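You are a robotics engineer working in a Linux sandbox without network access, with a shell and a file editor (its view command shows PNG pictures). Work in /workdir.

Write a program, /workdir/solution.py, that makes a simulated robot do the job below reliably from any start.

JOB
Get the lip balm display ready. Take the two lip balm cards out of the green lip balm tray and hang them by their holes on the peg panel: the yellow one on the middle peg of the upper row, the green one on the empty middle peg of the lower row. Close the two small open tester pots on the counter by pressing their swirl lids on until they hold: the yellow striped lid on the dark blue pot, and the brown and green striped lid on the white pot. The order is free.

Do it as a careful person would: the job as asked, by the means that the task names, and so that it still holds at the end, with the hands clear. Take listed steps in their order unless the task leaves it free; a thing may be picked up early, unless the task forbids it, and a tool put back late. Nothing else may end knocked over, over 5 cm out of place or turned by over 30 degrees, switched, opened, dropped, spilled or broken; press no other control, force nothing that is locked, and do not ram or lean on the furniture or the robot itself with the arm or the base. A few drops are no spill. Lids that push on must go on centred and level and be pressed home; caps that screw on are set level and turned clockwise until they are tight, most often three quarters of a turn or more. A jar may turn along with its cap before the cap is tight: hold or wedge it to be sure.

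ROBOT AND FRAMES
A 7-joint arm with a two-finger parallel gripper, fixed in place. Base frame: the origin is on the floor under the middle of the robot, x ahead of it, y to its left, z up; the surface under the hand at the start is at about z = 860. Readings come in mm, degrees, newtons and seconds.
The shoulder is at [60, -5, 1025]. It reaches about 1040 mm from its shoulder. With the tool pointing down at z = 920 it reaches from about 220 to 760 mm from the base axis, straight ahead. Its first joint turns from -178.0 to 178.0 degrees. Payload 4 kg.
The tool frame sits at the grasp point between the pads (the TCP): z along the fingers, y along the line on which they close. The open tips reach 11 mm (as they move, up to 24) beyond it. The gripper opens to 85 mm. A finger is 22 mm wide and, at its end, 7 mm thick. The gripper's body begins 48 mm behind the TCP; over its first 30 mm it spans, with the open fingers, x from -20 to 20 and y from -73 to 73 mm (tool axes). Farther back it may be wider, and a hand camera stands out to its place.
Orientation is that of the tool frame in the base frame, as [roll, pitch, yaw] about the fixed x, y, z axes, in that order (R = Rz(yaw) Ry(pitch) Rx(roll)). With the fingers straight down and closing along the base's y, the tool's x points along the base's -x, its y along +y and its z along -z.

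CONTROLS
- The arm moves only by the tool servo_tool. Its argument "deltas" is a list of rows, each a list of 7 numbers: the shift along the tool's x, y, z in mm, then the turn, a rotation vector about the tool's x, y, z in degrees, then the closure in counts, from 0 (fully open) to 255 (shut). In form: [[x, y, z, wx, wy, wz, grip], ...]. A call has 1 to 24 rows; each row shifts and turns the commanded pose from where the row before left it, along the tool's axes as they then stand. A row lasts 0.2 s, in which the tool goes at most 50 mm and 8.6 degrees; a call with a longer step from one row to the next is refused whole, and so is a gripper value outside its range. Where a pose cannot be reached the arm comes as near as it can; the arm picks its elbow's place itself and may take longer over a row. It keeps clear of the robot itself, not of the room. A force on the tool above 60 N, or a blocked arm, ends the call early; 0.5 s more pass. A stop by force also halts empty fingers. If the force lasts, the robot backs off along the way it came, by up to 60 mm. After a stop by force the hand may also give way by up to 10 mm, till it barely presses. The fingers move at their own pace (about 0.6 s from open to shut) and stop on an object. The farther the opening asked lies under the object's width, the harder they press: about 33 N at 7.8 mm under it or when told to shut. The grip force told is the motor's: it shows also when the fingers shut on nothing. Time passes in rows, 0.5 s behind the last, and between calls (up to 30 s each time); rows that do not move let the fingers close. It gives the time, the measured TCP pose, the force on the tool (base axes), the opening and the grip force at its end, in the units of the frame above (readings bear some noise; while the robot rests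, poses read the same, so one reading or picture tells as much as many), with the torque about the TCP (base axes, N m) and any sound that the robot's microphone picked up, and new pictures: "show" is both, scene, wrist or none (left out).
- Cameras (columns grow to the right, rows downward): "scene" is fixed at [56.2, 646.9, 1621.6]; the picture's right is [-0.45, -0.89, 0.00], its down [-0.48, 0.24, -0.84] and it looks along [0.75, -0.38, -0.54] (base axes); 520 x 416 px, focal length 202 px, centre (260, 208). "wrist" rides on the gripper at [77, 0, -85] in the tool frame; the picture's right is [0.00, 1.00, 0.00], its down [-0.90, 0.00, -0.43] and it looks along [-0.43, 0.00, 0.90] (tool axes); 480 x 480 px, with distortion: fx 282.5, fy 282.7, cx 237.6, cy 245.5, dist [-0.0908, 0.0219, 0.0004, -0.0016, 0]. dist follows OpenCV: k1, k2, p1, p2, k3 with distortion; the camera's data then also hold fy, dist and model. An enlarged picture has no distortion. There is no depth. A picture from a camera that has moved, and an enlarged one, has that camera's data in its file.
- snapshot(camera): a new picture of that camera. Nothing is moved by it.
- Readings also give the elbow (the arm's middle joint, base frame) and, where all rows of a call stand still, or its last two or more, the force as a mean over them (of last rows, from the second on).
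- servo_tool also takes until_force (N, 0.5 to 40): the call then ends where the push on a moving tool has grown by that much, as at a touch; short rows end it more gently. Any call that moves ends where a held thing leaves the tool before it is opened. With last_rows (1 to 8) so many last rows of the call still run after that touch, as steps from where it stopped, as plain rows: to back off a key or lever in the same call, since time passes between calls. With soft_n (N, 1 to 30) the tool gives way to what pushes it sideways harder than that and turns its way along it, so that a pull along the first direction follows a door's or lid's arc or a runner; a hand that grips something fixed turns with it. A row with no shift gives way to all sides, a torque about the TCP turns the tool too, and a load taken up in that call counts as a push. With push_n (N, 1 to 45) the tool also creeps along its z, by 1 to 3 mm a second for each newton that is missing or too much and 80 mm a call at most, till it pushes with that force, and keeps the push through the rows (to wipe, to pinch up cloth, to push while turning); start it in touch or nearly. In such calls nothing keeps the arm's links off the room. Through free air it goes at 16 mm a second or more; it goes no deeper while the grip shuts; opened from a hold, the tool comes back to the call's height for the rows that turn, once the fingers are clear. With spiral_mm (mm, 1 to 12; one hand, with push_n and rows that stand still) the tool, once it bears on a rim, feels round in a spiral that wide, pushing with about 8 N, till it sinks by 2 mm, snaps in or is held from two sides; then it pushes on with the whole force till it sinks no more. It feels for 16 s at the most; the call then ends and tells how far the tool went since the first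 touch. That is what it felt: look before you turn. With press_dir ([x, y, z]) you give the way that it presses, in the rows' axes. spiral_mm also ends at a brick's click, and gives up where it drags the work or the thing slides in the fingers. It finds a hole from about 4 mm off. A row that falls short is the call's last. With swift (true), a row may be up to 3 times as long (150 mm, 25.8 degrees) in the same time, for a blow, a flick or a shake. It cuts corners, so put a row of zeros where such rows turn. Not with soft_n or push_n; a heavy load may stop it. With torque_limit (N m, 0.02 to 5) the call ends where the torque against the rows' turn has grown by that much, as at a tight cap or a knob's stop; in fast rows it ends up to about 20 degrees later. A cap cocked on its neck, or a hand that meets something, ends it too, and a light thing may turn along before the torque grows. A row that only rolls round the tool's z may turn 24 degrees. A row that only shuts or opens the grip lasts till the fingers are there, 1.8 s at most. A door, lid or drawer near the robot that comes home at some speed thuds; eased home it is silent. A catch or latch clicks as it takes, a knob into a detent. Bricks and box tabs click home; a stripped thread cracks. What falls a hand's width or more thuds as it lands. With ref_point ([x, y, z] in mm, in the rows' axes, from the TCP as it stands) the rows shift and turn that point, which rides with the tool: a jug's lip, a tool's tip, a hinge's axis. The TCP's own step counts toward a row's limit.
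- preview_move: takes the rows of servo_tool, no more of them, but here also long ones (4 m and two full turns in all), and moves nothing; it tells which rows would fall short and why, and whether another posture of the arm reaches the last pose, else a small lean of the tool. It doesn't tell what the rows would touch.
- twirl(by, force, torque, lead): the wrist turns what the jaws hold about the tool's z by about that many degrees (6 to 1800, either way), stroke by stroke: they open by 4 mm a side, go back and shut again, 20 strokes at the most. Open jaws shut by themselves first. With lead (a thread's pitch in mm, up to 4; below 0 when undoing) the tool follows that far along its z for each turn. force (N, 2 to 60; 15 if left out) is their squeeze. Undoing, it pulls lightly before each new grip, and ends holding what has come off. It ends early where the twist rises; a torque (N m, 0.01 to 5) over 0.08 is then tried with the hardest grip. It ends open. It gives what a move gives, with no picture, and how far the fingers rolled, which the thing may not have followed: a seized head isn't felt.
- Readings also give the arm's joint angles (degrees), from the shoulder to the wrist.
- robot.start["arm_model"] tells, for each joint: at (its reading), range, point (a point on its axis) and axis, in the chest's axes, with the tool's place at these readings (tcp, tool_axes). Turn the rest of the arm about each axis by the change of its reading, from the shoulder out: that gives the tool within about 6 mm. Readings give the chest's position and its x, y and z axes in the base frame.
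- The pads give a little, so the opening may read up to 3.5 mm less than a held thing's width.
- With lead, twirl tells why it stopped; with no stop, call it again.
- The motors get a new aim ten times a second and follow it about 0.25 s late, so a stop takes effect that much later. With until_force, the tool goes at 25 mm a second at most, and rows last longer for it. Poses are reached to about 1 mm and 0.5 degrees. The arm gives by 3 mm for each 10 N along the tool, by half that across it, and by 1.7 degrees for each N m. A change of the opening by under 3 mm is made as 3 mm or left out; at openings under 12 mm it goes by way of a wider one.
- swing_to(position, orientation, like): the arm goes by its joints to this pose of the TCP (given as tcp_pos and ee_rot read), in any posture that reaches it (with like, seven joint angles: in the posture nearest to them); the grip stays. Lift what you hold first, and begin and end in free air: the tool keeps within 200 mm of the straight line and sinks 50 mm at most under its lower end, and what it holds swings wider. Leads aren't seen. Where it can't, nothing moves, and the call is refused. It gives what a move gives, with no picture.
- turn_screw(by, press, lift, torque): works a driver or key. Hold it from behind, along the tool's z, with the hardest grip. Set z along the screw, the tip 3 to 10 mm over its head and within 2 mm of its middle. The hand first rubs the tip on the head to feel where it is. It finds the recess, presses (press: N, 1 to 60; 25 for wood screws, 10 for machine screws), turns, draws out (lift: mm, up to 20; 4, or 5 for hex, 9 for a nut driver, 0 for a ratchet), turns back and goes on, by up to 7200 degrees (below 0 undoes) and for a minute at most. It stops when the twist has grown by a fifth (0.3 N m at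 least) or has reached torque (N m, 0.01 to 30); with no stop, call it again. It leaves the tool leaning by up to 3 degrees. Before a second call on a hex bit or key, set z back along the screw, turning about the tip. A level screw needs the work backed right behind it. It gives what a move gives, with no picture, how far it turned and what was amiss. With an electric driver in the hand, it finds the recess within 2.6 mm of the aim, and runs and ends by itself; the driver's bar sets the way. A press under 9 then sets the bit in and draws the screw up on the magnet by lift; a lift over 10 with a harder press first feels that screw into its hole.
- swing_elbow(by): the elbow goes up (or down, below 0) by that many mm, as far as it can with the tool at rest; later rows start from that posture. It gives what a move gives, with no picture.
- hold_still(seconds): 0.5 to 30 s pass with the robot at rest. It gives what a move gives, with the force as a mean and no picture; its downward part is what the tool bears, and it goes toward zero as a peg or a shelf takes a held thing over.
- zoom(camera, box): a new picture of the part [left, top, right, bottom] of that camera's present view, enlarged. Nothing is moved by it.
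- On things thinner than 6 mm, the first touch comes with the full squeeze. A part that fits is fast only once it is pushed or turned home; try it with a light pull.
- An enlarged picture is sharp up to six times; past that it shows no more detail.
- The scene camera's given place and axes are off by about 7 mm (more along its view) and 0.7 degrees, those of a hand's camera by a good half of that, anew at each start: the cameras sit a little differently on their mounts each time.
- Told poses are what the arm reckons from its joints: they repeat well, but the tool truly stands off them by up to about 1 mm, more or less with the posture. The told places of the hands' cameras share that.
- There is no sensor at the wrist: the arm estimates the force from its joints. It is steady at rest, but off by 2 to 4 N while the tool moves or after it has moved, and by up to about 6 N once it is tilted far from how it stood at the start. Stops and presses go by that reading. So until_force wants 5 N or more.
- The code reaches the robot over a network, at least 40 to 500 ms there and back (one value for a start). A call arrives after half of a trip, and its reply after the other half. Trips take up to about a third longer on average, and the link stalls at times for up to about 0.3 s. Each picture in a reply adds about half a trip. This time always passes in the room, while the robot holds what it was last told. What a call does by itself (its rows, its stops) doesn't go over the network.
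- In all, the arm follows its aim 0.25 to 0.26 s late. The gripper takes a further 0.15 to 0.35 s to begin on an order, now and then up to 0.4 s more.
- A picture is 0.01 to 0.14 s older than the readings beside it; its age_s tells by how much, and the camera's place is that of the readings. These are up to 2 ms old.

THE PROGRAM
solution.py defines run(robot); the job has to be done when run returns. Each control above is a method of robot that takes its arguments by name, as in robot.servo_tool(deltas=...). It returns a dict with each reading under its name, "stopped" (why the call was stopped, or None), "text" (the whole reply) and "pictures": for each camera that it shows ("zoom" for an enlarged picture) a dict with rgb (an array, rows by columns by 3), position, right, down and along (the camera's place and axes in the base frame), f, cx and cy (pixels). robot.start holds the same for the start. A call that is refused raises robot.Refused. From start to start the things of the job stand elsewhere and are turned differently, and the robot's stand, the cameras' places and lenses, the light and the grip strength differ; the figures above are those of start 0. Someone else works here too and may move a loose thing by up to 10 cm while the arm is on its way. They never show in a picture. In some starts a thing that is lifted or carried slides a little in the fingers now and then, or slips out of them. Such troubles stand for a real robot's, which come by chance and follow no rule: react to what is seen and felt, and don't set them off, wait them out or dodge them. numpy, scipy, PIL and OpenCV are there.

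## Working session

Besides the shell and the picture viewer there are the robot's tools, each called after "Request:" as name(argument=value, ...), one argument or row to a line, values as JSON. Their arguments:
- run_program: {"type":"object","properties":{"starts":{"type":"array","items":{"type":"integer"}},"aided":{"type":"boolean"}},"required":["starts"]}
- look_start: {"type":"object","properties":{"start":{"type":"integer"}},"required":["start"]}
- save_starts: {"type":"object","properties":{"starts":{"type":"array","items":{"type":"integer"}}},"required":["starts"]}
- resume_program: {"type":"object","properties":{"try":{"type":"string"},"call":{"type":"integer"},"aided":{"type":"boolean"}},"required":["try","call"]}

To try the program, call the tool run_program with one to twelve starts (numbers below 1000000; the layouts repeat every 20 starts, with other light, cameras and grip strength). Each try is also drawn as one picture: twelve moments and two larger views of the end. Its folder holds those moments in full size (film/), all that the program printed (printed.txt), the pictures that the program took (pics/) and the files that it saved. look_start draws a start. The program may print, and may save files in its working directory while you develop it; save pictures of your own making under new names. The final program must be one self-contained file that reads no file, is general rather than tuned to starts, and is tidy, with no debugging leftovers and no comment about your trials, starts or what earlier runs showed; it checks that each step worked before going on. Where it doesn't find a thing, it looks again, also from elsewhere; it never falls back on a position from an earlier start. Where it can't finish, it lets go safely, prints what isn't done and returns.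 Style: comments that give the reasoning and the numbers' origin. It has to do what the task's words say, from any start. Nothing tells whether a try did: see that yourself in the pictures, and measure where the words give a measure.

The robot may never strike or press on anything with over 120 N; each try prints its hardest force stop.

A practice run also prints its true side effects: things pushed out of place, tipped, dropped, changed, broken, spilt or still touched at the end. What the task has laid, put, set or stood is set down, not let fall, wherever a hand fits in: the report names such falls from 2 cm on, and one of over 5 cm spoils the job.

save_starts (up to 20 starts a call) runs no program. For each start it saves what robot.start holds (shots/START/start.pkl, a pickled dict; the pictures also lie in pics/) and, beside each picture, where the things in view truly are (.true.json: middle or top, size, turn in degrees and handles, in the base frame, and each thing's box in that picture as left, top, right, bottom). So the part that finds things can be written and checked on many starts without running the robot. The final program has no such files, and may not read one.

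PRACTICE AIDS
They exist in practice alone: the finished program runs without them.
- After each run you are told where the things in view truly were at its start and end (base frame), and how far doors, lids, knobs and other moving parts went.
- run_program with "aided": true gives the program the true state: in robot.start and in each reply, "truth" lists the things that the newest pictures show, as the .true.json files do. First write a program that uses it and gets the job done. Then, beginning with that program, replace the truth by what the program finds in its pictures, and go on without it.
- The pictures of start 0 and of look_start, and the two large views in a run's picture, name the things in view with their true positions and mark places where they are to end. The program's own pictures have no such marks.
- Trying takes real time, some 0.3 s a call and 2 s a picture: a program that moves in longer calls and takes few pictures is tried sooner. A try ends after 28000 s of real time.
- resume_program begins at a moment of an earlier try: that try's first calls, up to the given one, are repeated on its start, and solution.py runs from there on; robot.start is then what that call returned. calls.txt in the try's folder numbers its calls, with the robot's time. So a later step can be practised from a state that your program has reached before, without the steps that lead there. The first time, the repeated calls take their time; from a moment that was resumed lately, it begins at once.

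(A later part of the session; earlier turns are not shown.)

Request:
run_program(
  starts=[1,2,3,6,8,18],
  aided=true,
)

```text
start 1: the program ran to its end; ended at 205 s after 142 calls; force stops 0; side effects: none; picture: runs/015_start1/film.png
truly, at the start (base frame, mm): lemon lip balm middle [435.0, 337.0, 880.0], turned -89.0 degrees; upper middle peg top [868.0, 160.0, 1360.0], turned -90.0 degrees; mint lip balm middle [435.0, 235.0, 880.0], turned -89.0 degrees; lower middle peg top [845.0, 160.0, 1180.0], turned -90.0 degrees; lemon lip balm tester middle [301.0, 195.0, 866.0], turned -24.0 degrees; mint lip balm tester middle [259.0, 38.0, 866.0], turned -40.0 degrees; price checker switch middle [456.0, -112.0, 899.0], turned to 12.0 degrees (shut -12.0, open 12.0); mint swirl lid middle [310.0, 0.0, 873.0], turned -90.0 degrees; void key middle [456.0, -190.0, 898.0], slid to -0.0 (shut 0.0, open 3.0); clear key middle [456.0, -250.0, 898.0], slid to -0.0 (shut 0.0, open 3.0); lip balm tray middle [435.0, 230.0, 890.0], turned -90.0 degrees; returns bin middle [665.0, 60.0, 902.0], turned -90.0 degrees
truly, at the end (base frame, mm): lemon lip balm middle [838.0, 160.0, 1307.0], turned -90.0 degrees; upper middle peg top [868.0, 160.0, 1360.0], turned -90.0 degrees; mint lip balm middle [837.0, 160.0, 1127.0], turned -90.0 degrees; lower middle peg top [845.0, 160.0, 1180.0], turned -90.0 degrees; lemon lip balm tester middle [301.0, 195.0, 866.0], turned -24.0 degrees; mint lip balm tester middle [290.0, 83.0, 866.0], turned -41.0 degrees; mint swirl lid middle [290.0, 83.0, 883.0], turned -71.0 degrees; lemon swirl lid middle [301.0, 195.0, 883.0], turned -90.0 degrees; lip balm tray middle [435.0, 230.0, 890.0], turned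 -90.0 degrees; price checker switch middle [456.0, -112.0, 899.0], turned to 12.0 degrees (shut -12.0, open 12.0); void key middle [456.0, -190.0, 898.0], slid to -0.0 (shut 0.0, open 3.0); top stock chest drawer middle [494.0, 290.0, 744.0], slid to 0.0 (shut 0.0, open 615.0); clear key middle [456.0, -250.0, 898.0], slid to -0.0 (shut 0.0, open 3.0); returns bin middle [665.0, 60.0, 902.0], turned -90.0 degrees
truly, parts that move: price checker switch turns from -12 (shut) to 12 (open) degrees: 12 at the start, 12 to 12 on the way, 12 at the end; void key slides from 0 (shut) to 3 (open) mm: -0 at the start, -0 to -0 on the way, -0 at the end; clear key slides from 0 (shut) to 3 (open) mm: -0 at the start, -0 to -0 on the way, -0 at the end; print key slides from 0 (shut) to 3 (open) mm: -0 at the start, -0 to -0 on the way, -0 at the end; label printer lid turns from 0 (shut) to 110 (open) degrees: -0 at the start, -0 to -0 on the way, -0 at the end; top stock chest drawer slides from 0 (shut) to 615 (open) mm: 0 at the start, 0 to 0 on the way, 0 at the end; second stock chest drawer slides from 0 (shut) to 615 (open) mm: 0 at the start, 0 to 0 on the way, 0 at the end; third stock chest drawer slides from 0 (shut) to 615 (open) mm: 0 at the start, 0 to 0 on the way, 0 at the end

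start 2: the program ran to its end; ended at 178 s after 152 calls; force stops 0; side effects: none; picture: runs/015_start2/film.png
truly, at the start (base frame, mm): lemon lip balm middle [635.0, -158.0, 880.0], turned -134.0 degrees; upper middle peg top [727.0, -501.0, 1360.0], turned -135.0 degrees; mint lip balm middle [563.0, -231.0, 880.0], turned -134.0 degrees; lower middle peg top [711.0, -484.0, 1180.0], turned -135.0 degrees; lemon lip balm tester middle [343.0, -37.0, 866.0], turned -135.0 degrees; mint lip balm tester middle [404.0, -175.0, 866.0], turned 22.0 degrees; lemon swirl lid middle [488.0, 49.0, 873.0], turned -135.0 degrees; mint swirl lid middle [219.0, -219.0, 873.0], turned -135.0 degrees; lip balm tray middle [559.0, -234.0, 890.0], turned -135.0 degrees
truly, at the end (base frame, mm): lemon lip balm middle [706.0, -480.0, 1307.0], turned -135.0 degrees; upper middle peg top [727.0, -501.0, 1360.0], turned -135.0 degrees; mint lip balm middle [706.0, -480.0, 1127.0], turned -135.0 degrees; lower middle peg top [711.0, -484.0, 1180.0], turned -135.0 degrees; lemon lip balm tester middle [344.0, -37.0, 866.0], turned -135.0 degrees; mint lip balm tester middle [397.0, -169.0, 866.0], turned 23.0 degrees; mint swirl lid middle [410.0, -180.0, 880.0], turned -124.0 degrees; lemon swirl lid middle [344.0, -37.0, 883.0], turned -135.0 degrees; lip balm tray middle [559.0, -234.0, 890.0], turned -135.0 degrees; price checker switch middle [243.0, -402.0, 899.0], turned to 12.0 degrees (shut -12.0, open 12.0); void key middle [188.0, -457.0, 898.0], slid to -0.0 (shut 0.0, open 3.0); returns bin middle [602.0, -517.0, 902.0], turned -135.0 degrees; clear key middle [146.0, -499.0, 898.0], slid to -0.0 (shut 0.0, open 3.0)
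truly, parts that move: price checker switch turns from -12 (shut) to 12 (open) degrees: 12 at the start, 12 to 12 on the way, 12 at the end; void key slides from 0 (shut) to 3 (open) mm: -0 at the start, -0 to -0 on the way, -0 at the end; top stock chest drawer slides from 0 (shut) to 615 (open) mm: 0 at the start, 0 to 0 on the way, 0 at the end; clear key slides from 0 (shut) to 3 (open) mm: -0 at the start, -0 to -0 on the way, -0 at the end

start 3: the program ran to its end; ended at 261 s after 184 calls; force stops 0; side effects: none; picture: runs/015_start3/film.png
truly, at the start (base frame, mm): lemon lip balm middle [648.0, 337.0, 880.0], turned -89.0 degrees; upper middle peg top [918.0, 160.0, 1360.0], turned -90.0 degrees; mint lip balm middle [648.0, 235.0, 880.0], turned -89.0 degrees; lower middle peg top [895.0, 160.0, 1180.0], turned -90.0 degrees; lemon lip balm tester middle [304.0, 339.0, 866.0], turned -153.0 degrees; mint lip balm tester middle [333.0, 162.0, 866.0], turned 135.0 degrees; price checker switch middle [506.0, -112.0, 899.0], turned to 12.0 degrees (shut -12.0, open 12.0); void key middle [506.0, -190.0, 898.0], slid to -0.0 (shut 0.0, open 3.0); clear key middle [506.0, -250.0, 898.0], slid to -0.0 (shut 0.0, open 3.0); mint swirl lid middle [360.0, 0.0, 873.0], turned -90.0 degrees; lip balm tray middle [648.0, 230.0, 890.0], turned -90.0 degrees; label printer lid middle [698.0, -450.0, 950.0], turned to -0.0 degrees (shut 0.0, open 110.0)
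truly, at the end (base frame, mm): lemon lip balm middle [758.0, 237.0, 882.0], turned -163.0 degrees; upper middle peg top [918.0, 160.0, 1360.0], turned -90.0 degrees; mint lip balm middle [579.0, 150.0, 880.0], turned -138.0 degrees; lower middle peg top [895.0, 160.0, 1180.0], turned -90.0 degrees; lemon lip balm tester middle [300.0, 335.0, 866.0], turned -153.0 degrees; mint lip balm tester middle [330.0, 160.0, 866.0], turned 135.0 degrees; mint swirl lid middle [324.0, 177.0, 880.0], turned -89.0 degrees; lemon swirl lid middle [300.0, 335.0, 883.0], turned -90.0 degrees; lip balm tray middle [642.0, 227.0, 890.0], turned -90.0 degrees
truly, parts that move: price checker switch turns from -12 (shut) to 12 (open) degrees: 12 at the start, 12 to 12 on the way, 12 at the end; void key slides from 0 (shut) to 3 (open) mm: -0 at the start, -0 to -0 on the way, -0 at the end; clear key slides from 0 (shut) to 3 (open) mm: -0 at the start, -0 to -0 on the way, -0 at the end; label printer lid turns from 0 (shut) to 110 (open) degrees: -0 at the start, -0 to -0 on the way, -0 at the end; print key slides from 0 (shut) to 3 (open) mm: -0 at the start, -0 to -0 on the way, -0 at the end

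start 6: the program ran to its end; ended at 229 s after 198 calls; force stops 0; side effects: balm was dropped, not set down; balm was dropped, not set down; picture: runs/015_start6/film.png
truly, at the start (base frame, mm): lemon lip balm middle [504.0, 337.0, 880.0], turned -89.0 degrees; upper middle peg top [918.0, 160.0, 1360.0], turned -90.0 degrees; mint lip balm middle [504.0, 235.0, 880.0], turned -89.0 degrees; lower middle peg top [895.0, 160.0, 1180.0], turned -90.0 degrees; lemon lip balm tester middle [239.0, 363.0, 866.0], turned 146.0 degrees; mint lip balm tester middle [395.0, 139.0, 866.0], turned 71.0 degrees; mint swirl lid middle [360.0, 0.0, 873.0], turned -90.0 degrees; price checker switch middle [506.0, -112.0, 899.0], turned to 12.0 degrees (shut -12.0, open 12.0); void key middle [506.0, -190.0, 898.0], slid to -0.0 (shut 0.0, open 3.0); clear key middle [506.0, -250.0, 898.0], slid to -0.0 (shut 0.0, open 3.0); lip balm tray middle [504.0, 230.0, 890.0], turned -90.0 degrees
truly, at the end (base frame, mm): lemon lip balm middle [886.0, 160.0, 1307.0], turned -90.0 degrees; upper middle peg top [918.0, 160.0, 1360.0], turned -90.0 degrees; mint lip balm middle [480.0, 233.0, 898.0], turned -88.0 degrees; lower middle peg top [895.0, 160.0, 1180.0], turned -90.0 degrees; lemon lip balm tester middle [246.0, 354.0, 866.0], turned 147.0 degrees; mint lip balm tester middle [380.0, 213.0, 866.0], turned 69.0 degrees; mint swirl lid middle [380.0, 213.0, 883.0], turned -131.0 degrees; lip balm tray middle [504.0, 230.0, 890.0], turned -90.0 degrees; lemon swirl lid middle [246.0, 354.0, 883.0], turned -89.0 degrees; returns bin middle [734.0, 60.0, 902.0], turned -90.0 degrees; second stock chest drawer middle [544.0, 290.0, 608.0], slid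 to 0.0 (shut 0.0, open 615.0)
truly, parts that move: price checker switch turns from -12 (shut) to 12 (open) degrees: 12 at the start, 12 to 12 on the way, 12 at the end; void key slides from 0 (shut) to 3 (open) mm: -0 at the start, -0 to -0 on the way, -0 at the end; clear key slides from 0 (shut) to 3 (open) mm: -0 at the start, -0 to -0 on the way, -0 at the end; print key slides from 0 (shut) to 3 (open) mm: -0 at the start, -0 to -0 on the way, -0 at the end; second stock chest drawer slides from 0 (shut) to 615 (open) mm: 0 at the start, 0 to 0 on the way, 0 at the end; third stock chest drawer slides from 0 (shut) to 615 (open) mm: 0 at the start, 0 to 0 on the way, 0 at the end

start 8: the program ran to its end; ended at 189 s after 146 calls; force stops 0; side effects: none; picture: runs/015_start8/film.png
truly, at the start (base frame, mm): lemon lip balm middle [641.0, -52.0, 880.0], turned -134.0 degrees; upper middle peg top [762.0, -465.0, 1360.0], turned -135.0 degrees; mint lip balm middle [569.0, -124.0, 880.0], turned -134.0 degrees; lower middle peg top [746.0, -449.0, 1180.0], turned -135.0 degrees; lemon lip balm tester middle [485.0, -31.0, 866.0], turned 176.0 degrees; mint lip balm tester middle [404.0, -120.0, 866.0], turned 96.0 degrees; lemon swirl lid middle [523.0, 85.0, 873.0], turned -135.0 degrees; mint swirl lid middle [255.0, -184.0, 873.0], turned -135.0 degrees; lip balm tray middle [566.0, -127.0, 890.0], turned -135.0 degrees
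truly, at the end (base frame, mm): lemon lip balm middle [733.0, -435.0, 1307.0], turned -135.0 degrees; upper middle peg top [762.0, -465.0, 1360.0], turned -135.0 degrees; mint lip balm middle [740.0, -442.0, 1127.0], turned -134.0 degrees; lower middle peg top [746.0, -449.0, 1180.0], turned -135.0 degrees; lemon lip balm tester middle [484.0, -32.0, 866.0], turned 177.0 degrees; mint lip balm tester middle [404.0, -119.0, 866.0], turned 96.0 degrees; mint swirl lid middle [404.0, -119.0, 883.0], turned -142.0 degrees; lemon swirl lid middle [484.0, -32.0, 883.0], turned -127.0 degrees; lip balm tray middle [566.0, -127.0, 890.0], turned -135.0 degrees; top stock chest drawer middle [589.0, -109.0, 744.0], slid to 0.0 (shut 0.0, open 615.0); void key middle [223.0, -421.0, 898.0], slid to -0.0 (shut 0.0, open 3.0); returns bin middle [608.0, -410.0, 902.0], turned -135.0 degrees; second stock chest drawer middle [589.0, -109.0, 608.0], slid to 0.0 (shut 0.0, open 615.0)
truly, parts that move: void key slides from 0 (shut) to 3 (open) mm: -0 at the start, -0 to -0 on the way, -0 at the end; price checker switch turns from -12 (shut) to 12 (open) degrees: 12 at the start, 12 to 12 on the way, 12 at the end; clear key slides from 0 (shut) to 3 (open) mm: -0 at the start, -0 to -0 on the way, -0 at the end; top stock chest drawer slides from 0 (shut) to 615 (open) mm: 0 at the start, 0 to 0 on the way, 0 at the end; second stock chest drawer slides from 0 (shut) to 615 (open) mm: 0 at the start, 0 to 0 on the way, 0 at the end; third stock chest drawer slides from 0 (shut) to 615 (open) mm: 0 at the start, 0 to 0 on the way, 0 at the end; left counter cupboard door turns from 0 (shut) to 108 (open) degrees: 0 at the start, 0 to 0 on the way, 0 at the end

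start 18: the program ran to its end; ended at 180 s after 146 calls; force stops 0; side effects: none; picture: runs/015_start18/film.png
truly, at the start (base frame, mm): lemon lip balm middle [649.0, 387.0, 880.0], turned -89.0 degrees; upper middle peg top [918.0, 210.0, 1360.0], turned -90.0 degrees; mint lip balm middle [649.0, 285.0, 880.0], turned -89.0 degrees; lower middle peg top [895.0, 210.0, 1180.0], turned -90.0 degrees; lemon lip balm tester middle [466.0, 361.0, 866.0], turned 179.0 degrees; mint lip balm tester middle [426.0, 95.0, 866.0], turned 44.0 degrees; price checker switch middle [506.0, -62.0, 899.0], turned to 12.0 degrees (shut -12.0, open 12.0); mint swirl lid middle [360.0, 50.0, 873.0], turned -90.0 degrees; void key middle [506.0, -140.0, 898.0], slid to -0.0 (shut 0.0, open 3.0); clear key middle [506.0, -200.0, 898.0], slid to -0.0 (shut 0.0, open 3.0)
truly, at the end (base frame, mm): lemon lip balm middle [887.0, 210.0, 1307.0], turned -90.0 degrees; upper middle peg top [918.0, 210.0, 1360.0], turned -90.0 degrees; mint lip balm middle [887.0, 210.0, 1127.0], turned -90.0 degrees; lower middle peg top [895.0, 210.0, 1180.0], turned -90.0 degrees; mint lip balm tester middle [425.0, 95.0, 866.0], turned 44.0 degrees; mint swirl lid middle [425.0, 95.0, 883.0], turned -90.0 degrees; price checker switch middle [506.0, -62.0, 899.0], turned to 12.0 degrees (shut -12.0, open 12.0); lemon swirl lid middle [466.0, 360.0, 883.0], turned -90.0 degrees; lip balm tray middle [649.0, 280.0, 890.0], turned -90.0 degrees; top stock chest drawer middle [544.0, 340.0, 744.0], slid to 0.0 (shut 0.0, open 615.0)
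truly, parts that move: price checker switch turns from -12 (shut) to 12 (open) degrees: 12 at the start, 12 to 12 on the way, 12 at the end; void key slides from 0 (shut) to 3 (open) mm: -0 at the start, -0 to -0 on the way, -0 at the end; clear key slides from 0 (shut) to 3 (open) mm: -0 at the start, -0 to -0 on the way, -0 at the end; print key slides from 0 (shut) to 3 (open) mm: -0 at the start, -0 to -0 on the way, -0 at the end; top stock chest drawer slides from 0 (shut) to 615 (open) mm: 0 at the start, 0 to 0 on the way, 0 at the end; second stock chest drawer slides from 0 (shut) to 615 (open) mm: 0 at the start, 0 to 0 on the way, 0 at the end; left counter cupboard door turns from 0 (shut) to 108 (open) degrees: 0 at the start, 0 to 0 on the way, 0 at the end
```

```bash
cd /workdir; ls; ls runs; for s in 1 2 3 6 8 18; do echo "=== $s"; grep -E "INHAND|LOST|HUNG|PRESS|CLOSED|MOVED|HEARD|stopped|REFUSED" runs/015_start$s/log.txt | cut -c1-220; done
```

```text
aided.py
dev.py
kin.py
lib0.py
mont.py
pics
runs
shots
solution.py
start0
summ.py
v
002_start1
003_start0
004_start0
005_start0
006_start0
007_start0
008_start0
009_start0
010_start0
010_start1
010_start13
010_start2
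011_start0
012_start13
013_start13
014_start13
015_start1
015_start18
015_start2
015_start3
015_start6
015_start8
=== 1
INHAND cardgrip 53.6 [35.  -0.2  7.4] 1.0 0 46.8 6.8
INHAND cardlift 55.7 [35.  -0.2  8.2] 1.0 0 46.8 7.3
INHAND cardhub 61.0 [35.5 -0.7  7.4] 11.0 0 46.8 7.3
INHAND cardfront 67.4 [34.6  0.4  7.6] 0.0 82 46.8 7.1
INHAND tipheld 67.4 [34.6  0.4  7.6] 0.0 82 46.8 7.1
INHAND cardnear 70.0 [34.   0.1  7.4] 0.0 82 46.8 7.0
INHAND cardon 75.4 [35.3 -0.3  7.7] 0.0 90 46.8 6.6
HUNG lemon lip balm [([838.0, 160.0, 1307.0], -90.0, 100), ([910.0, 160.0, 1307.0], -90.0, 101), ([864.0, 380.0, 1307.0], -90.0, 101), ([910.0, 380.0, 1307.0], -90.0, 101), ([864.0, 380.0, 1127.0], -90.0, 101), ([910.0, 
INHAND cardgrip 98.8 [34.8 -0.1  7.3] 1.0 0 46.8 6.2
INHAND cardlift 100.9 [36.   0.1  7.9] 1.0 0 46.8 5.9
INHAND cardhub 105.7 [35.2  0.5  8.5] 11.0 0 46.8 6.2
INHAND cardfront 112.7 [35.1  0.8  7.3] 0.0 82 46.8 6.3
INHAND tipheld 112.7 [35.1 -0.2  7.3] 0.0 82 46.8 6.3
INHAND cardnear 115.3 [34.6  0.   7.6] 0.0 82 46.8 6.0
INHAND cardon 120.5 [34.9 -0.7  7.6] 0.0 90 46.8 6.0
HUNG mint lip balm [([837.0, 160.0, 1127.0], -90.0, 100), ([864.0, -60.0, 1307.0], -90.0, 101), ([910.0, -60.0, 1307.0], -90.0, 101)] [ 798.5  160.  1187.4]
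INHAND lidgrip 146.3 [ 0.1 -0.1 12.1] 0.0 0 32.5 23.1
INHAND lidlift 148.6 [-0.1 -0.4 12.4] 0.0 0 32.5 22.6
INHAND pothover 152.4 [ 0.2  0.4 12.8] 0.0 0 32.5 23.0
INHAND potnear 154.9 [ 0.4 -0.2 12.8] 0.0 0 32.5 23.0
go [301.  195.  886.2] -> [300.7, 194.9, 896.4] [180.0, 0.0, 0.0] F [-0.2, 0.4, 1.0] w 32.5 t 157.9 stopped in row 8: the force on the tool changed by as much as was asked; the commanded pos 
go [301.  195.  890.4] -> [301.1, 195.2, 895.3] [-179.9, -0.1, 0.0] F [-1.6, -0.8, 12.9] w 32.5 t 160.3  HEARD snap
PRESS snap [-1.6, -0.8, 12.9] [0.1 0.2 9.1]
INHAND potpressed 161.6 [ 0.4 -0.6 12.4] 0.0 0 32.5 22.7
INHAND potpull 163.2 [ 0.1  0.  12.6] 0.0 0 32.5 22.8
CLOSED (array([301., 195., 883.]), 0.0, 0) (array([301., 195., 866.]), 66.0, 0)
INHAND lidgrip 182.9 [ 0.2  0.1 12.3] 0.0 0 32.5 23.0
INHAND lidlift 185.2 [ 0.3 -0.1 12.7] 0.0 0 32.5 22.8
INHAND pothover 188.7 [-0.1  0.1 12.8] 20.0 0 32.5 23.3
INHAND potnear 191.2 [ 0.2  0.4 13.1] 20.0 0 32.5 22.6
go [290.   82.  886.2] -> [290.1, 82.2, 896.8] [179.9, 0.0, 19.6] F [0.4, 0.6, 1.6] w 32.5 t 194.3 stopped in row 9: the force on the tool changed by as much as was asked; the commanded pos 
go [290.   82.  890.8] -> [290.0, 82.3, 895.5] [179.9, 0.0, 19.6] F [-1.9, -0.2, 15.2] w 32.5 t 196.7  HEARD snap
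PRESS snap [-1.9, -0.2, 15.2] [0.  0.3 9.3]
INHAND potpressed 197.9 [ 0.2 -0.7 12.5] 19.0 0 32.5 22.3
INHAND potpull 199.6 [ 0.2  0.1 13.4] 19.0 0 32.5 22.5
CLOSED (array([290.,  83., 883.]), 19.0, 0) (array([290.,  83., 866.]), 49.0, 0)
=== 2
INHAND cardgrip 48.0 [35.2 -0.5  6.9] -44.0 0 46.9 7.8
INHAND cardlift 49.5 [34.9  0.1  6.8] -44.0 0 46.9 7.8
INHAND cardhub 53.1 [34.4 -0.2  7.4] -37.0 1 46.9 7.1
INHAND cardfront 59.3 [35.2 -0.5  7.2] -45.0 82 46.9 7.3
INHAND tipheld 59.3 [35.2 -0.5  7.2] -45.0 82 46.9 7.3
INHAND cardnear 60.8 [35.1 -0.3  7.2] -45.0 82 46.9 7.3
INHAND cardon 66.0 [34.9 -0.4  7.3] -45.0 90 46.9 7.8
HUNG lemon lip balm [([706.0, -480.0, 1307.0], -135.0, 100), ([757.0, -530.0, 1307.0], -135.0, 101), ([880.0, -342.0, 1307.0], -135.0, 101), ([912.0, -375.0, 1307.0], -135.0, 101), ([880.0, -342.0, 1127.0], -135.0, 101),
INHAND cardgrip 84.7 [35.3 -0.4  7.4] -44.0 0 46.4 7.3
INHAND cardlift 86.2 [34.7 -0.4  8.2] -44.0 0 46.4 7.4
INHAND cardhub 90.0 [34.3  0.1  8.4] -37.0 0 46.4 7.4
INHAND cardfront 96.8 [34.6 -0.2  8. ] -45.0 82 46.4 7.6
INHAND tipheld 96.8 [34.6 -0.2  8. ] -45.0 82 46.4 7.6
INHAND cardnear 99.0 [35.7 -0.1  8.2] -45.0 82 46.4 7.2
INHAND cardon 104.2 [35.1 -0.1  8.5] -45.0 91 46.4 6.8
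HUNG mint lip balm [([706.0, -480.0, 1127.0], -135.0, 100), ([569.0, -653.0, 1307.0], -135.0, 101), ([601.0, -686.0, 1307.0], -135.0, 101)] [ 677.85607871 -451.85607871 1187.4       ]
INHAND lidgrip 124.6 [ 0.6  0.  12.4] -45.0 0 32.3 42.1
INHAND lidlift 127.0 [-0.3 -0.  13.7] -45.0 0 32.3 41.5
INHAND pothover 129.8 [ 0.  -0.2 13.1] -45.0 0 32.3 41.8
INHAND potnear 131.7 [ 0.1  0.1 13. ] -45.0 0 32.3 41.9
go [343.  -37.  886.2] -> [343.2, -37.3, 897.3] [179.9, -0.1, -45.1] F [1.5, 1.6, 1.1] w 32.3 t 133.8 stopped in row 7: the force on the tool changed by as much as was asked; the commanded pos 
go [343.  -37.  885.3] -> [344.0, -36.9, 895.9] [-180.0, -0.2, -45.1] F [-2.6, 2.0, 29.0] w 32.3 t 137.6  HEARD snap
PRESS snap [-2.6, 2.0, 29.0] [1.  0.1 9.7]
INHAND potpressed 138.8 [-0.1  0.  13.1] -45.0 0 32.3 42.0
INHAND potpull 139.8 [-0.3 -0.  13.6] -45.0 0 32.3 41.8
CLOSED (array([344., -37., 883.]), -45.0, 0) (array([344., -37., 866.]), -45.0, 0)
INHAND lidgrip 153.9 [-0.1  0.1 13. ] -45.0 0 31.9 41.1
INHAND lidlift 155.5 [-0.  -0.2 13.2] -45.0 0 31.9 41.0
INHAND pothover 158.4 [ 0.4 -0.6 13.5] -36.0 0 31.9 41.0
INHAND potnear 160.4 [ 1.1 -0.1 13.2] -36.0 0 31.9 41.4
go [ 404.  -175.   886.2] -> [404.5, -175.1, 899.9] [179.7, 0.0, -45.0] F [1.3, 1.4, 1.4] w 31.9 t 162.2 stopped in row 6: the force on the tool changed by as much as was asked; the commanded pos 
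PRESS None [0.1, -0.6, 52.9] [ 6.7 -4.9 10.2]
INHAND potpressed 173.5 [ 3.6 -0.8 14.2] -34.0 25 32.8 41.7
INHAND potpull 174.5 [ 3.1 -0.9 13.5] -34.0 25 32.8 42.2
CLOSED (array([ 410., -180.,  880.]), -34.0, 33) (array([ 397., -169.,  866.]), 113.0, 0)
=== 3
INHAND cardgrip 52.1 [34.8  0.1  7.2] 1.0 0 46.8 10.5
INHAND cardlift 54.1 [35.2 -0.2  7.2] 1.0 0 46.8 9.7
INHAND cardhub 58.4 [34.2 -1.3  8.5] 10.0 0 46.8 10.0
go [ 788.6  160.  1263. ] -> [788.8, 160.5, 1263.5] [179.3, -82.0, 0.7] F [-2.7, 0.8, 1.4] w 47.5 t 66.0 stopped in row 8: the held thing left the tool; the commanded pose is now the measured one 
INHAND cardfront 66.0 [-378.3  -61.1   27.1] -59.0 147 47.5 0.0
INHAND tipheld 66.0 [-380.7  -74.2   24.4] -71.0 149 47.5 0.0
LOST (array([760., 234., 883.]), -71.0, 149)
LOST (array([760., 234., 883.]), -71.0, 149)
REFUSED it found no way there; nothing moved
go [748.6 267.1 887. ] -> [689.3, 236.3, 940.4] [178.0, 3.7, -57.1] F [-0.7, -1.1, 3.3] w 56.9 t 86.7 stopped in row 4: the force on the tool changed by as much as was asked; the commanded pos 
INHAND cardgrip 88.6 [ 43.  -60.   55.5] -72.0 150 43.9 0.5
INHAND cardlift 90.7 [ 43.5 -60.2  72.2] -72.0 150 43.7 0.1
INHAND cardhub 100.9 [ 329.7 -104.   219.3] -72.0 150 43.7 0.1
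LOST (array([759., 235., 882.]), -72.0, 150)
LOST (array([759., 235., 882.]), -72.0, 150)
INHAND cardgrip 117.3 [34.7  0.1  7.5] 1.0 0 46.3 11.9
INHAND cardlift 119.2 [34.7  0.1  7.4] 1.0 0 46.3 11.9
INHAND cardhub 124.5 [34.9  0.1  7.4] 11.0 0 46.3 11.8
go [ 610.5  102.7 1250. ] -> [610.8, 102.7, 1250.7] [-42.5, -90.0, -126.9] F [-1.2, 0.3, 0.7] w 43.7 t 128.9 stopped in row 16: the held thing left the tool; the commanded pose is now the measured on HEARD thud, thud
INHAND cardfront 131.9 [-230.2   10.  -178.7] -49.0 180 43.7 0.1
INHAND tipheld 131.9 [-230.2   10.  -178.7] -49.0 180 43.7 0.1
LOST (array([580., 150., 880.]), -49.0, 180)
LOST (array([580., 150., 880.]), -49.0, 180)
go [557.  176.4 887. ] -> [557.6, 176.4, 914.9] [-179.5, 0.0, -48.9] F [0.4, -0.5, 3.0] w 56.4 t 155.0 stopped in row 4: the force on the tool changed by as much as was asked; the commanded pos 
INHAND cardgrip 157.4 [34.4  0.7 38. ] -48.0 179 44.4 0.5
INHAND cardlift 159.2 [34.6  0.8 79.3] -48.0 179 44.4 0.1
INHAND cardhub 166.3 [138.2 -52.9 219. ] -48.0 179 44.4 0.0
LOST (array([579., 150., 880.]), -48.0, 179)
LOST (array([579., 150., 880.]), -48.0, 179)
INHAND lidgrip 186.7 [ 0.6 -0.8 12.8] 0.0 0 32.4 31.3
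INHAND lidlift 189.0 [ 0.3 -0.9 13. ] 0.0 0 32.4 32.0
INHAND pothover 192.0 [ 0.1 -0.8 13.2] 0.0 0 32.4 31.7
INHAND potnear 194.3 [-0.  -0.8 13.2] 0.0 0 32.4 31.4
go [304.  339.  886.2] -> [304.0, 339.2, 899.9] [179.8, 0.0, -0.1] F [1.1, -1.3, 1.7] w 32.4 t 196.9 stopped in row 8: the force on the tool changed by as much as was asked; the commanded pos 
go [304.  339.  872.9] -> [305.6, 341.5, 886.7] [-179.7, -0.4, -0.1] F [-1.4, -2.9, 28.1] w 32.4 t 207.2  HEARD snap
PRESS snap [-1.4, -2.9, 28.1] [1.6 2.5 0.5]
INHAND potpressed 209.1 [ 0.3 -0.7  4.5] 0.0 0 32.4 32.3
INHAND potpull 210.6 [ 0.3 -0.8  4. ] 0.0 0 32.4 31.9
CLOSED (array([300., 335., 883.]), 0.0, 0) (array([300., 335., 866.]), -63.0, 0)
INHAND lidgrip 229.8 [ 0.2  0.1 12. ] 0.0 0 32.4 31.4
INHAND lidlift 231.9 [ 0.4 -0.1 13.1] 0.0 0 32.4 32.2
INHAND pothover 236.0 [ 0.2 -0.8 12.6] 0.0 0 32.4 32.1
INHAND potnear 238.3 [ 0.1 -0.8 12.6] 0.0 0 32.4 31.9
go [333.  162.  886.2] -> [333.4, 162.6, 899.1] [-179.9, 0.1, -0.1] F [2.2, 0.3, 1.8] w 32.4 t 240.9 stopped in row 8: the force on the tool changed by as much as was asked; the commanded pos 
PRESS None [-2.7, -1.5, 50.8] [5.2 2.2 5.2]
INHAND potpressed 254.3 [ 0.9 -1.8  7.2] 0.0 14 33.6 31.9
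INHAND potpull 255.8 [ 1.2 -2.1  7.1] 0.0 14 33.6 32.5
CLOSED (array([324., 177., 880.]), 1.0, 33) (array([330., 160., 866.]), 225.0, 0)
=== 6
INHAND cardgrip 47.5 [35.5  0.1  7. ] 1.0 0 46.4 5.4
INHAND cardlift 49.1 [36.1  0.6  6.7] 1.0 0 46.4 5.2
swing [ 453.2   73.3 1100. ] -> [462.2, 111.0, 1088.2] [179.4, -0.7, 8.7] F [-0.1, -0.8, -0.6] w 43.3 t 53.2 the held thing left the tool; the commanded pose is now the measured one HEARD thud
INHAND cardhub 53.2 [ 44.7  -8.1 208.7] 3.0 0 43.3 0.1
LOST (array([508., 124., 880.]), 3.0, 0)
LOST (array([508., 124., 880.]), 3.0, 0)
INHAND cardgrip 69.6 [34.9 -0.1  7.2] 3.0 0 46.4 5.4
INHAND cardlift 71.3 [36.  -0.   6.8] 3.0 0 46.4 5.6
INHAND cardhub 74.4 [35.4 -0.1  7.8] 11.0 0 46.4 5.4
INHAND cardfront 80.7 [34.5 -0.8  5.7] 0.0 82 46.4 5.5
INHAND tipheld 80.7 [34.5 -0.8  5.7] 0.0 82 46.4 5.5
INHAND cardnear 82.5 [34.7 -0.6  6.5] 0.0 82 46.4 5.5
INHAND cardon 87.2 [34.3  0.3  5.8] 0.0 91 46.4 5.4
HUNG lemon lip balm [([886.0, 160.0, 1307.0], -90.0, 100), ([960.0, 160.0, 1307.0], -90.0, 101), ([914.0, 380.0, 1307.0], -90.0, 101), ([960.0, 380.0, 1307.0], -90.0, 101), ([914.0, 380.0, 1127.0], -90.0, 101), ([960.0, 
INHAND cardgrip 107.6 [35.   0.3  7.4] 1.0 0 46.8 4.5
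go [469.  234.4 960. ] -> [469.3, 234.4, 960.6] [-180.0, 0.0, 1.0] F [-0.7, -1.7, -1.9] w 44.1 t 109.4 stopped in row 4: the held thing left the tool; the commanded pose is now the measured one 
INHAND cardlift 109.4 [35.7  1.  80.6] 2.0 0 44.1 0.0
INHAND cardhub 113.4 [  79.8 -149.5  220.1] 2.0 0 44.1 0.1
LOST (array([505., 234., 880.]), 2.0, 0)
LOST (array([505., 234., 880.]), 2.0, 0)
INHAND cardgrip 128.7 [35.1  0.4  7.3] 2.0 0 46.4 4.6
INHAND cardlift 130.3 [35.1  0.3  8.4] 2.0 0 46.4 4.6
go [ 430.   231.4 1020. ] -> [430.0, 231.0, 1019.6] [179.8, -5.2, 1.9] F [-0.5, -1.7, 0.5] w 44.1 t 131.8 stopped in row 2: the held thing left the tool; the commanded pose is now the measured one 
INHAND cardhub 134.4 [  55.8 -152.2  202.1] 2.0 17 44.1 0.0
LOST (array([480., 233., 898.]), 2.0, 17)
LOST (array([480., 233., 898.]), 2.0, 17)
INHAND lidgrip 152.5 [ 0.   0.8 12.3] 0.0 0 32.3 20.5
INHAND lidlift 154.4 [-0.5  0.7 12.6] 0.0 0 32.3 20.6
INHAND pothover 157.3 [-0.1  0.4 12.7] 0.0 0 32.3 21.1
INHAND potnear 159.3 [ 0.5  1.2 12.9] 0.0 0 32.3 19.8
go [239.  363.  886.2] -> [238.9, 362.8, 896.6] [180.0, -0.1, 0.1] F [-1.4, -2.7, -0.5] w 32.3 t 161.9 stopped in row 8: the force on the tool changed by as much as was asked; the commanded pos 
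go [239.  363.  881.6] -> [239.7, 364.1, 889.8] [-179.6, -0.4, 0.0] F [-1.1, -2.7, 18.4] w 32.3 t 167.0  HEARD snap
PRESS snap [-1.1, -2.7, 18.4] [0.7 1.1 3.6]
INHAND potpressed 168.3 [0.3 0.7 6.9] 0.0 0 32.3 20.7
INHAND potpull 169.5 [-0.3  1.2  7.4] 0.0 0 32.3 20.8
CLOSED (array([246., 354., 883.]), 1.0, 0) (array([246., 354., 866.]), 237.0, 0)
INHAND lidgrip 186.3 [ 0.2 -0.2 12.9] 0.0 0 32.3 20.7
go [360.    0.  956.2] -> [360.3, -0.6, 956.2] [179.8, 0.1, 0.1] F [-1.3, -0.8, -0.1] w 21.2 t 188.3 stopped in row 5: the held thing left the tool; the commanded pose is now the measured one 
SAID stopped in row 5: the held thing left the tool; the commanded pose is now the measured one None
INHAND lidlift 188.3 [-0.2 -0.9 83.2] -35.0 0 21.2 0.0
INHAND pothover 191.6 [-34.8 138.7  58.7] -35.0 0 0.0 14.9
MOVED mint lip balm tester [395. 139. 866.] (array([383., 201., 866.]), 160.0, 0)
INHAND pothover 193.4 [-23.3 201.   59. ] -35.0 0 0.0 15.2
MOVED mint lip balm tester [383. 201. 866.] (array([381., 209., 866.]), 160.0, 0)
INHAND pothover 194.5 [-20.6 208.9  59.2] -35.0 0 0.0 14.9
LOST
INHAND lidgrip 208.2 [-0.1  0.1 12.3] -35.0 0 32.8 20.7
INHAND lidlift 210.0 [-0.1 -0.4 12.6] -35.0 0 32.8 20.5
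INHAND pothover 213.8 [-0.8  0.1 13.2] -39.0 0 32.3 21.2
INHAND potnear 215.8 [-0.8  1.3 12.8] -39.0 0 32.3 20.9
go [381.  209.  886.2] -> [380.9, 209.2, 897.2] [180.0, 0.0, 0.1] F [-0.7, -1.5, 2.1] w 32.3 t 218.4 stopped in row 8: the force on the tool changed by as much as was asked; the commanded pos 
go [381.  209.  885.2] -> [381.8, 209.6, 895.7] [-179.9, -0.4, 0.2] F [-6.4, -3.5, 24.8] w 32.3 t 222.5  HEARD snap
PRESS snap [-6.4, -3.5, 24.8] [0.8 0.6 9.5]
INHAND potpressed 223.7 [-0.9  1.1 12.7] -40.0 0 32.3 21.4
INHAND potpull 225.0 [-1.   0.6 12.6] -40.0 0 32.3 20.6
CLOSED (array([380., 213., 883.]), -41.0, 0) (array([380., 213., 866.]), 159.0, 0)
=== 8
INHAND cardgrip 49.0 [34.6  0.3  7.1] -44.0 0 46.8 8.7
INHAND cardlift 50.7 [34.5 -0.9  7.3] -44.0 0 46.8 8.4
INHAND cardhub 55.5 [36.2 -0.7  7.5] -32.0 1 46.0 6.2
INHAND cardfront 62.1 [36.2 -0.5  9.1] -44.0 85 45.6 2.8
INHAND tipheld 62.1 [36.2 -0.5  9.1] -44.0 85 45.6 2.8
INHAND cardnear 64.1 [36.9 -0.6  8.6] -44.0 85 45.6 2.7
INHAND cardon 68.9 [34.4 -1.   5.4] -45.0 101 45.6 2.7
HUNG lemon lip balm [([733.0, -435.0, 1307.0], -135.0, 100), ([792.0, -495.0, 1307.0], -135.0, 101), ([915.0, -307.0, 1307.0], -135.0, 101), ([948.0, -340.0, 1307.0], -135.0, 101), ([915.0, -307.0, 1127.0], -135.0, 101),
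INHAND cardgrip 90.2 [35.   0.   6.7] -44.0 0 46.8 7.4
INHAND cardlift 91.9 [34.9 -0.4  6.5] -44.0 0 46.8 7.6
INHAND cardhub 96.2 [35.2 -0.8  6.7] -33.0 0 46.8 7.4
INHAND cardfront 102.8 [35.  -0.5  7.7] -44.0 84 46.0 5.3
INHAND tipheld 102.8 [35.  -0.5  7.7] -44.0 84 46.0 5.3
INHAND cardnear 104.8 [35.5 -0.5  7.6] -44.0 84 46.0 5.4
INHAND cardon 109.6 [35.  -0.3  7.5] -44.0 92 46.0 5.8
HUNG mint lip balm [([740.0, -442.0, 1127.0], -134.0, 100), ([604.0, -618.0, 1307.0], -135.0, 101), ([636.0, -651.0, 1307.0], -135.0, 101)] [ 712.85607871 -415.85607871 1187.4       ]
INHAND lidgrip 133.0 [-0.3 -0.1 12.2] -45.0 0 32.4 23.1
INHAND lidlift 134.9 [ 0.1 -0.2 12.7] -45.0 0 32.4 23.2
INHAND pothover 137.8 [ 0.7 -0.3 12.2] -37.0 0 32.0 22.4
INHAND potnear 140.0 [-0.   0.2 12.4] -37.0 0 32.0 23.0
go [485.  -31.  886.2] -> [485.3, -31.1, 896.8] [179.9, 0.2, -45.2] F [-4.4, -2.5, 2.6] w 32.0 t 143.1 stopped in row 11: the force on the tool changed by as much as was asked; the commanded po 
go [485.  -31.  884.8] -> [485.8, -31.1, 895.7] [-179.9, -0.1, -45.2] F [-6.3, -1.7, 22.8] w 32.0 t 147.4  HEARD snap
PRESS snap [-6.3, -1.7, 22.8] [ 0.8 -0.1  9.5]
INHAND potpressed 148.6 [-0.1 -0.2 13. ] -37.0 1 32.0 23.0
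INHAND potpull 150.0 [-0.2 -0.1 13.3] -37.0 1 32.0 22.8
CLOSED (array([484., -32., 883.]), -37.0, 0) (array([484., -32., 866.]), 267.0, 0)
INHAND lidgrip 166.2 [-0.7 -0.4 12.5] -45.0 0 32.4 22.5
INHAND lidlift 168.2 [-1.1 -0.2 13.5] -45.0 0 32.4 22.7
INHAND pothover 171.8 [-0.6  0.4 13. ] -52.0 0 32.0 22.3
INHAND potnear 173.9 [-0.8 -0.4 12.6] -52.0 0 32.0 22.2
go [ 404.  -120.   886.2] -> [404.3, -120.4, 897.1] [180.0, 0.0, -45.2] F [-0.3, -0.6, 4.1] w 32.0 t 176.8 stopped in row 10: the force on the tool changed by as much as was asked; the commanded po 
go [ 404.  -120.   885.1] -> [405.0, -120.2, 895.9] [-179.9, -0.3, -45.1] F [-3.7, -0.3, 26.1] w 32.0 t 181.2  HEARD snap
PRESS snap [-3.7, -0.3, 26.1] [ 1.  -0.2  9.7]
INHAND potpressed 182.4 [-0.8 -0.3 12.8] -52.0 0 32.0 22.3
INHAND potpull 183.8 [-0.7 -0.6 13.3] -52.0 0 32.0 22.0
CLOSED (array([ 404., -119.,  883.]), -52.0, 0) (array([ 404., -119.,  866.]), 186.0, 0)
=== 18
INHAND cardgrip 46.4 [34.9  0.2  7.3] 1.0 0 46.9 10.3
INHAND cardlift 48.2 [34.9 -0.1  7.2] 1.0 0 46.9 10.0
INHAND cardhub 52.2 [35.1 -0.4  7.2] 13.0 0 46.9 10.3
INHAND cardfront 58.5 [34.9 -1.1  6.8] 0.0 82 46.9 10.9
INHAND tipheld 58.5 [34.9 -0.1  6.8] 0.0 82 46.9 10.9
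INHAND cardnear 60.4 [35.  -0.8  7.4] 0.0 82 46.9 10.8
INHAND cardon 65.1 [34.1  0.   6.6] 0.0 90 46.2 10.5
HUNG lemon lip balm [([887.0, 210.0, 1307.0], -90.0, 100), ([960.0, 210.0, 1307.0], -90.0, 101), ([914.0, 430.0, 1307.0], -90.0, 101), ([960.0, 430.0, 1307.0], -90.0, 101), ([914.0, 430.0, 1127.0], -90.0, 101), ([960.0, 
INHAND cardgrip 85.0 [34.9 -0.6  7.6] 1.0 0 46.9 8.4
INHAND cardlift 86.6 [35.3 -0.3  8.1] 1.0 0 46.9 8.6
INHAND cardhub 90.3 [35.6 -0.5  7.7] 14.0 0 46.2 8.8
INHAND cardfront 97.2 [34.2 -0.5  7.6] 0.0 82 46.2 8.8
INHAND tipheld 97.2 [34.1 -0.5  6.6] 0.0 82 46.2 8.8
INHAND cardnear 99.1 [33.8 -0.3  7.2] 0.0 82 46.2 8.4
INHAND cardon 103.8 [35.4 -0.1  6.7] 0.0 90 46.2 8.3
HUNG mint lip balm [([887.0, 210.0, 1127.0], -90.0, 100), ([914.0, -10.0, 1307.0], -90.0, 101), ([960.0, -10.0, 1307.0], -90.0, 101)] [ 848.5  210.  1187.4]
INHAND lidgrip 126.2 [-0.1  0.3 12.4] 0.0 0 32.3 40.8
INHAND lidlift 128.1 [ 0.   0.  12.7] 0.0 0 32.3 40.5
INHAND pothover 130.8 [-0.2  0.  12.4] 0.0 0 32.3 41.0
INHAND potnear 132.9 [ 0.   0.  12.9] 0.0 0 32.3 40.8
go [466.  361.  886.2] -> [466.4, 361.3, 896.8] [-180.0, 0.1, -0.1] F [-0.8, 0.1, 2.6] w 32.3 t 136.1 stopped in row 12: the force on the tool changed by as much as was asked; the commanded po 
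go [466.  361.  881.8] -> [467.0, 361.9, 895.5] [-179.7, -0.3, -0.1] F [-3.4, -2.5, 23.9] w 32.3 t 141.4  HEARD snap
PRESS snap [-3.4, -2.5, 23.9] [1.  0.9 9.3]
INHAND potpressed 142.6 [ 0.3  0.1 12.5] 0.0 0 32.3 40.4
INHAND potpull 144.0 [ 0.4 -0.  13.5] 0.0 0 32.3 40.4
CLOSED (array([466., 360., 883.]), 0.0, 0) (array([466., 360., 866.]), 269.0, 0)
INHAND lidgrip 159.7 [ 0.1 -0.2 12.4] 0.0 0 32.3 41.7
INHAND lidlift 161.6 [-0.4 -0.1 12.5] 0.0 0 32.3 41.0
INHAND pothover 164.2 [ 0.3  0.3 12.5] 0.0 0 32.3 40.5
INHAND potnear 166.3 [-0.1  0.3 12.7] 0.0 0 32.3 40.9
go [426.   95.  886.2] -> [426.0, 95.3, 897.0] [-180.0, 0.1, -0.1] F [0.1, 1.6, 2.5] w 32.3 t 169.4 stopped in row 11: the force on the tool changed by as much as was asked; the commanded po 
go [426.  95. 888.] -> [426.6, 95.1, 895.6] [-179.9, -0.1, -0.1] F [-3.2, 1.4, 18.8] w 32.3 t 172.6  HEARD snap
PRESS snap [-3.2, 1.4, 18.8] [0.6 0.1 9.4]
INHAND potpressed 173.7 [ 0.1 -0.7 12.7] 0.0 0 32.3 40.9
INHAND potpull 175.0 [ 0.7 -0.3 13.1] 0.0 0 32.3 40.9
CLOSED (array([425.,  95., 883.]), 0.0, 0) (array([425.,  95., 866.]), 134.0, 0)
```

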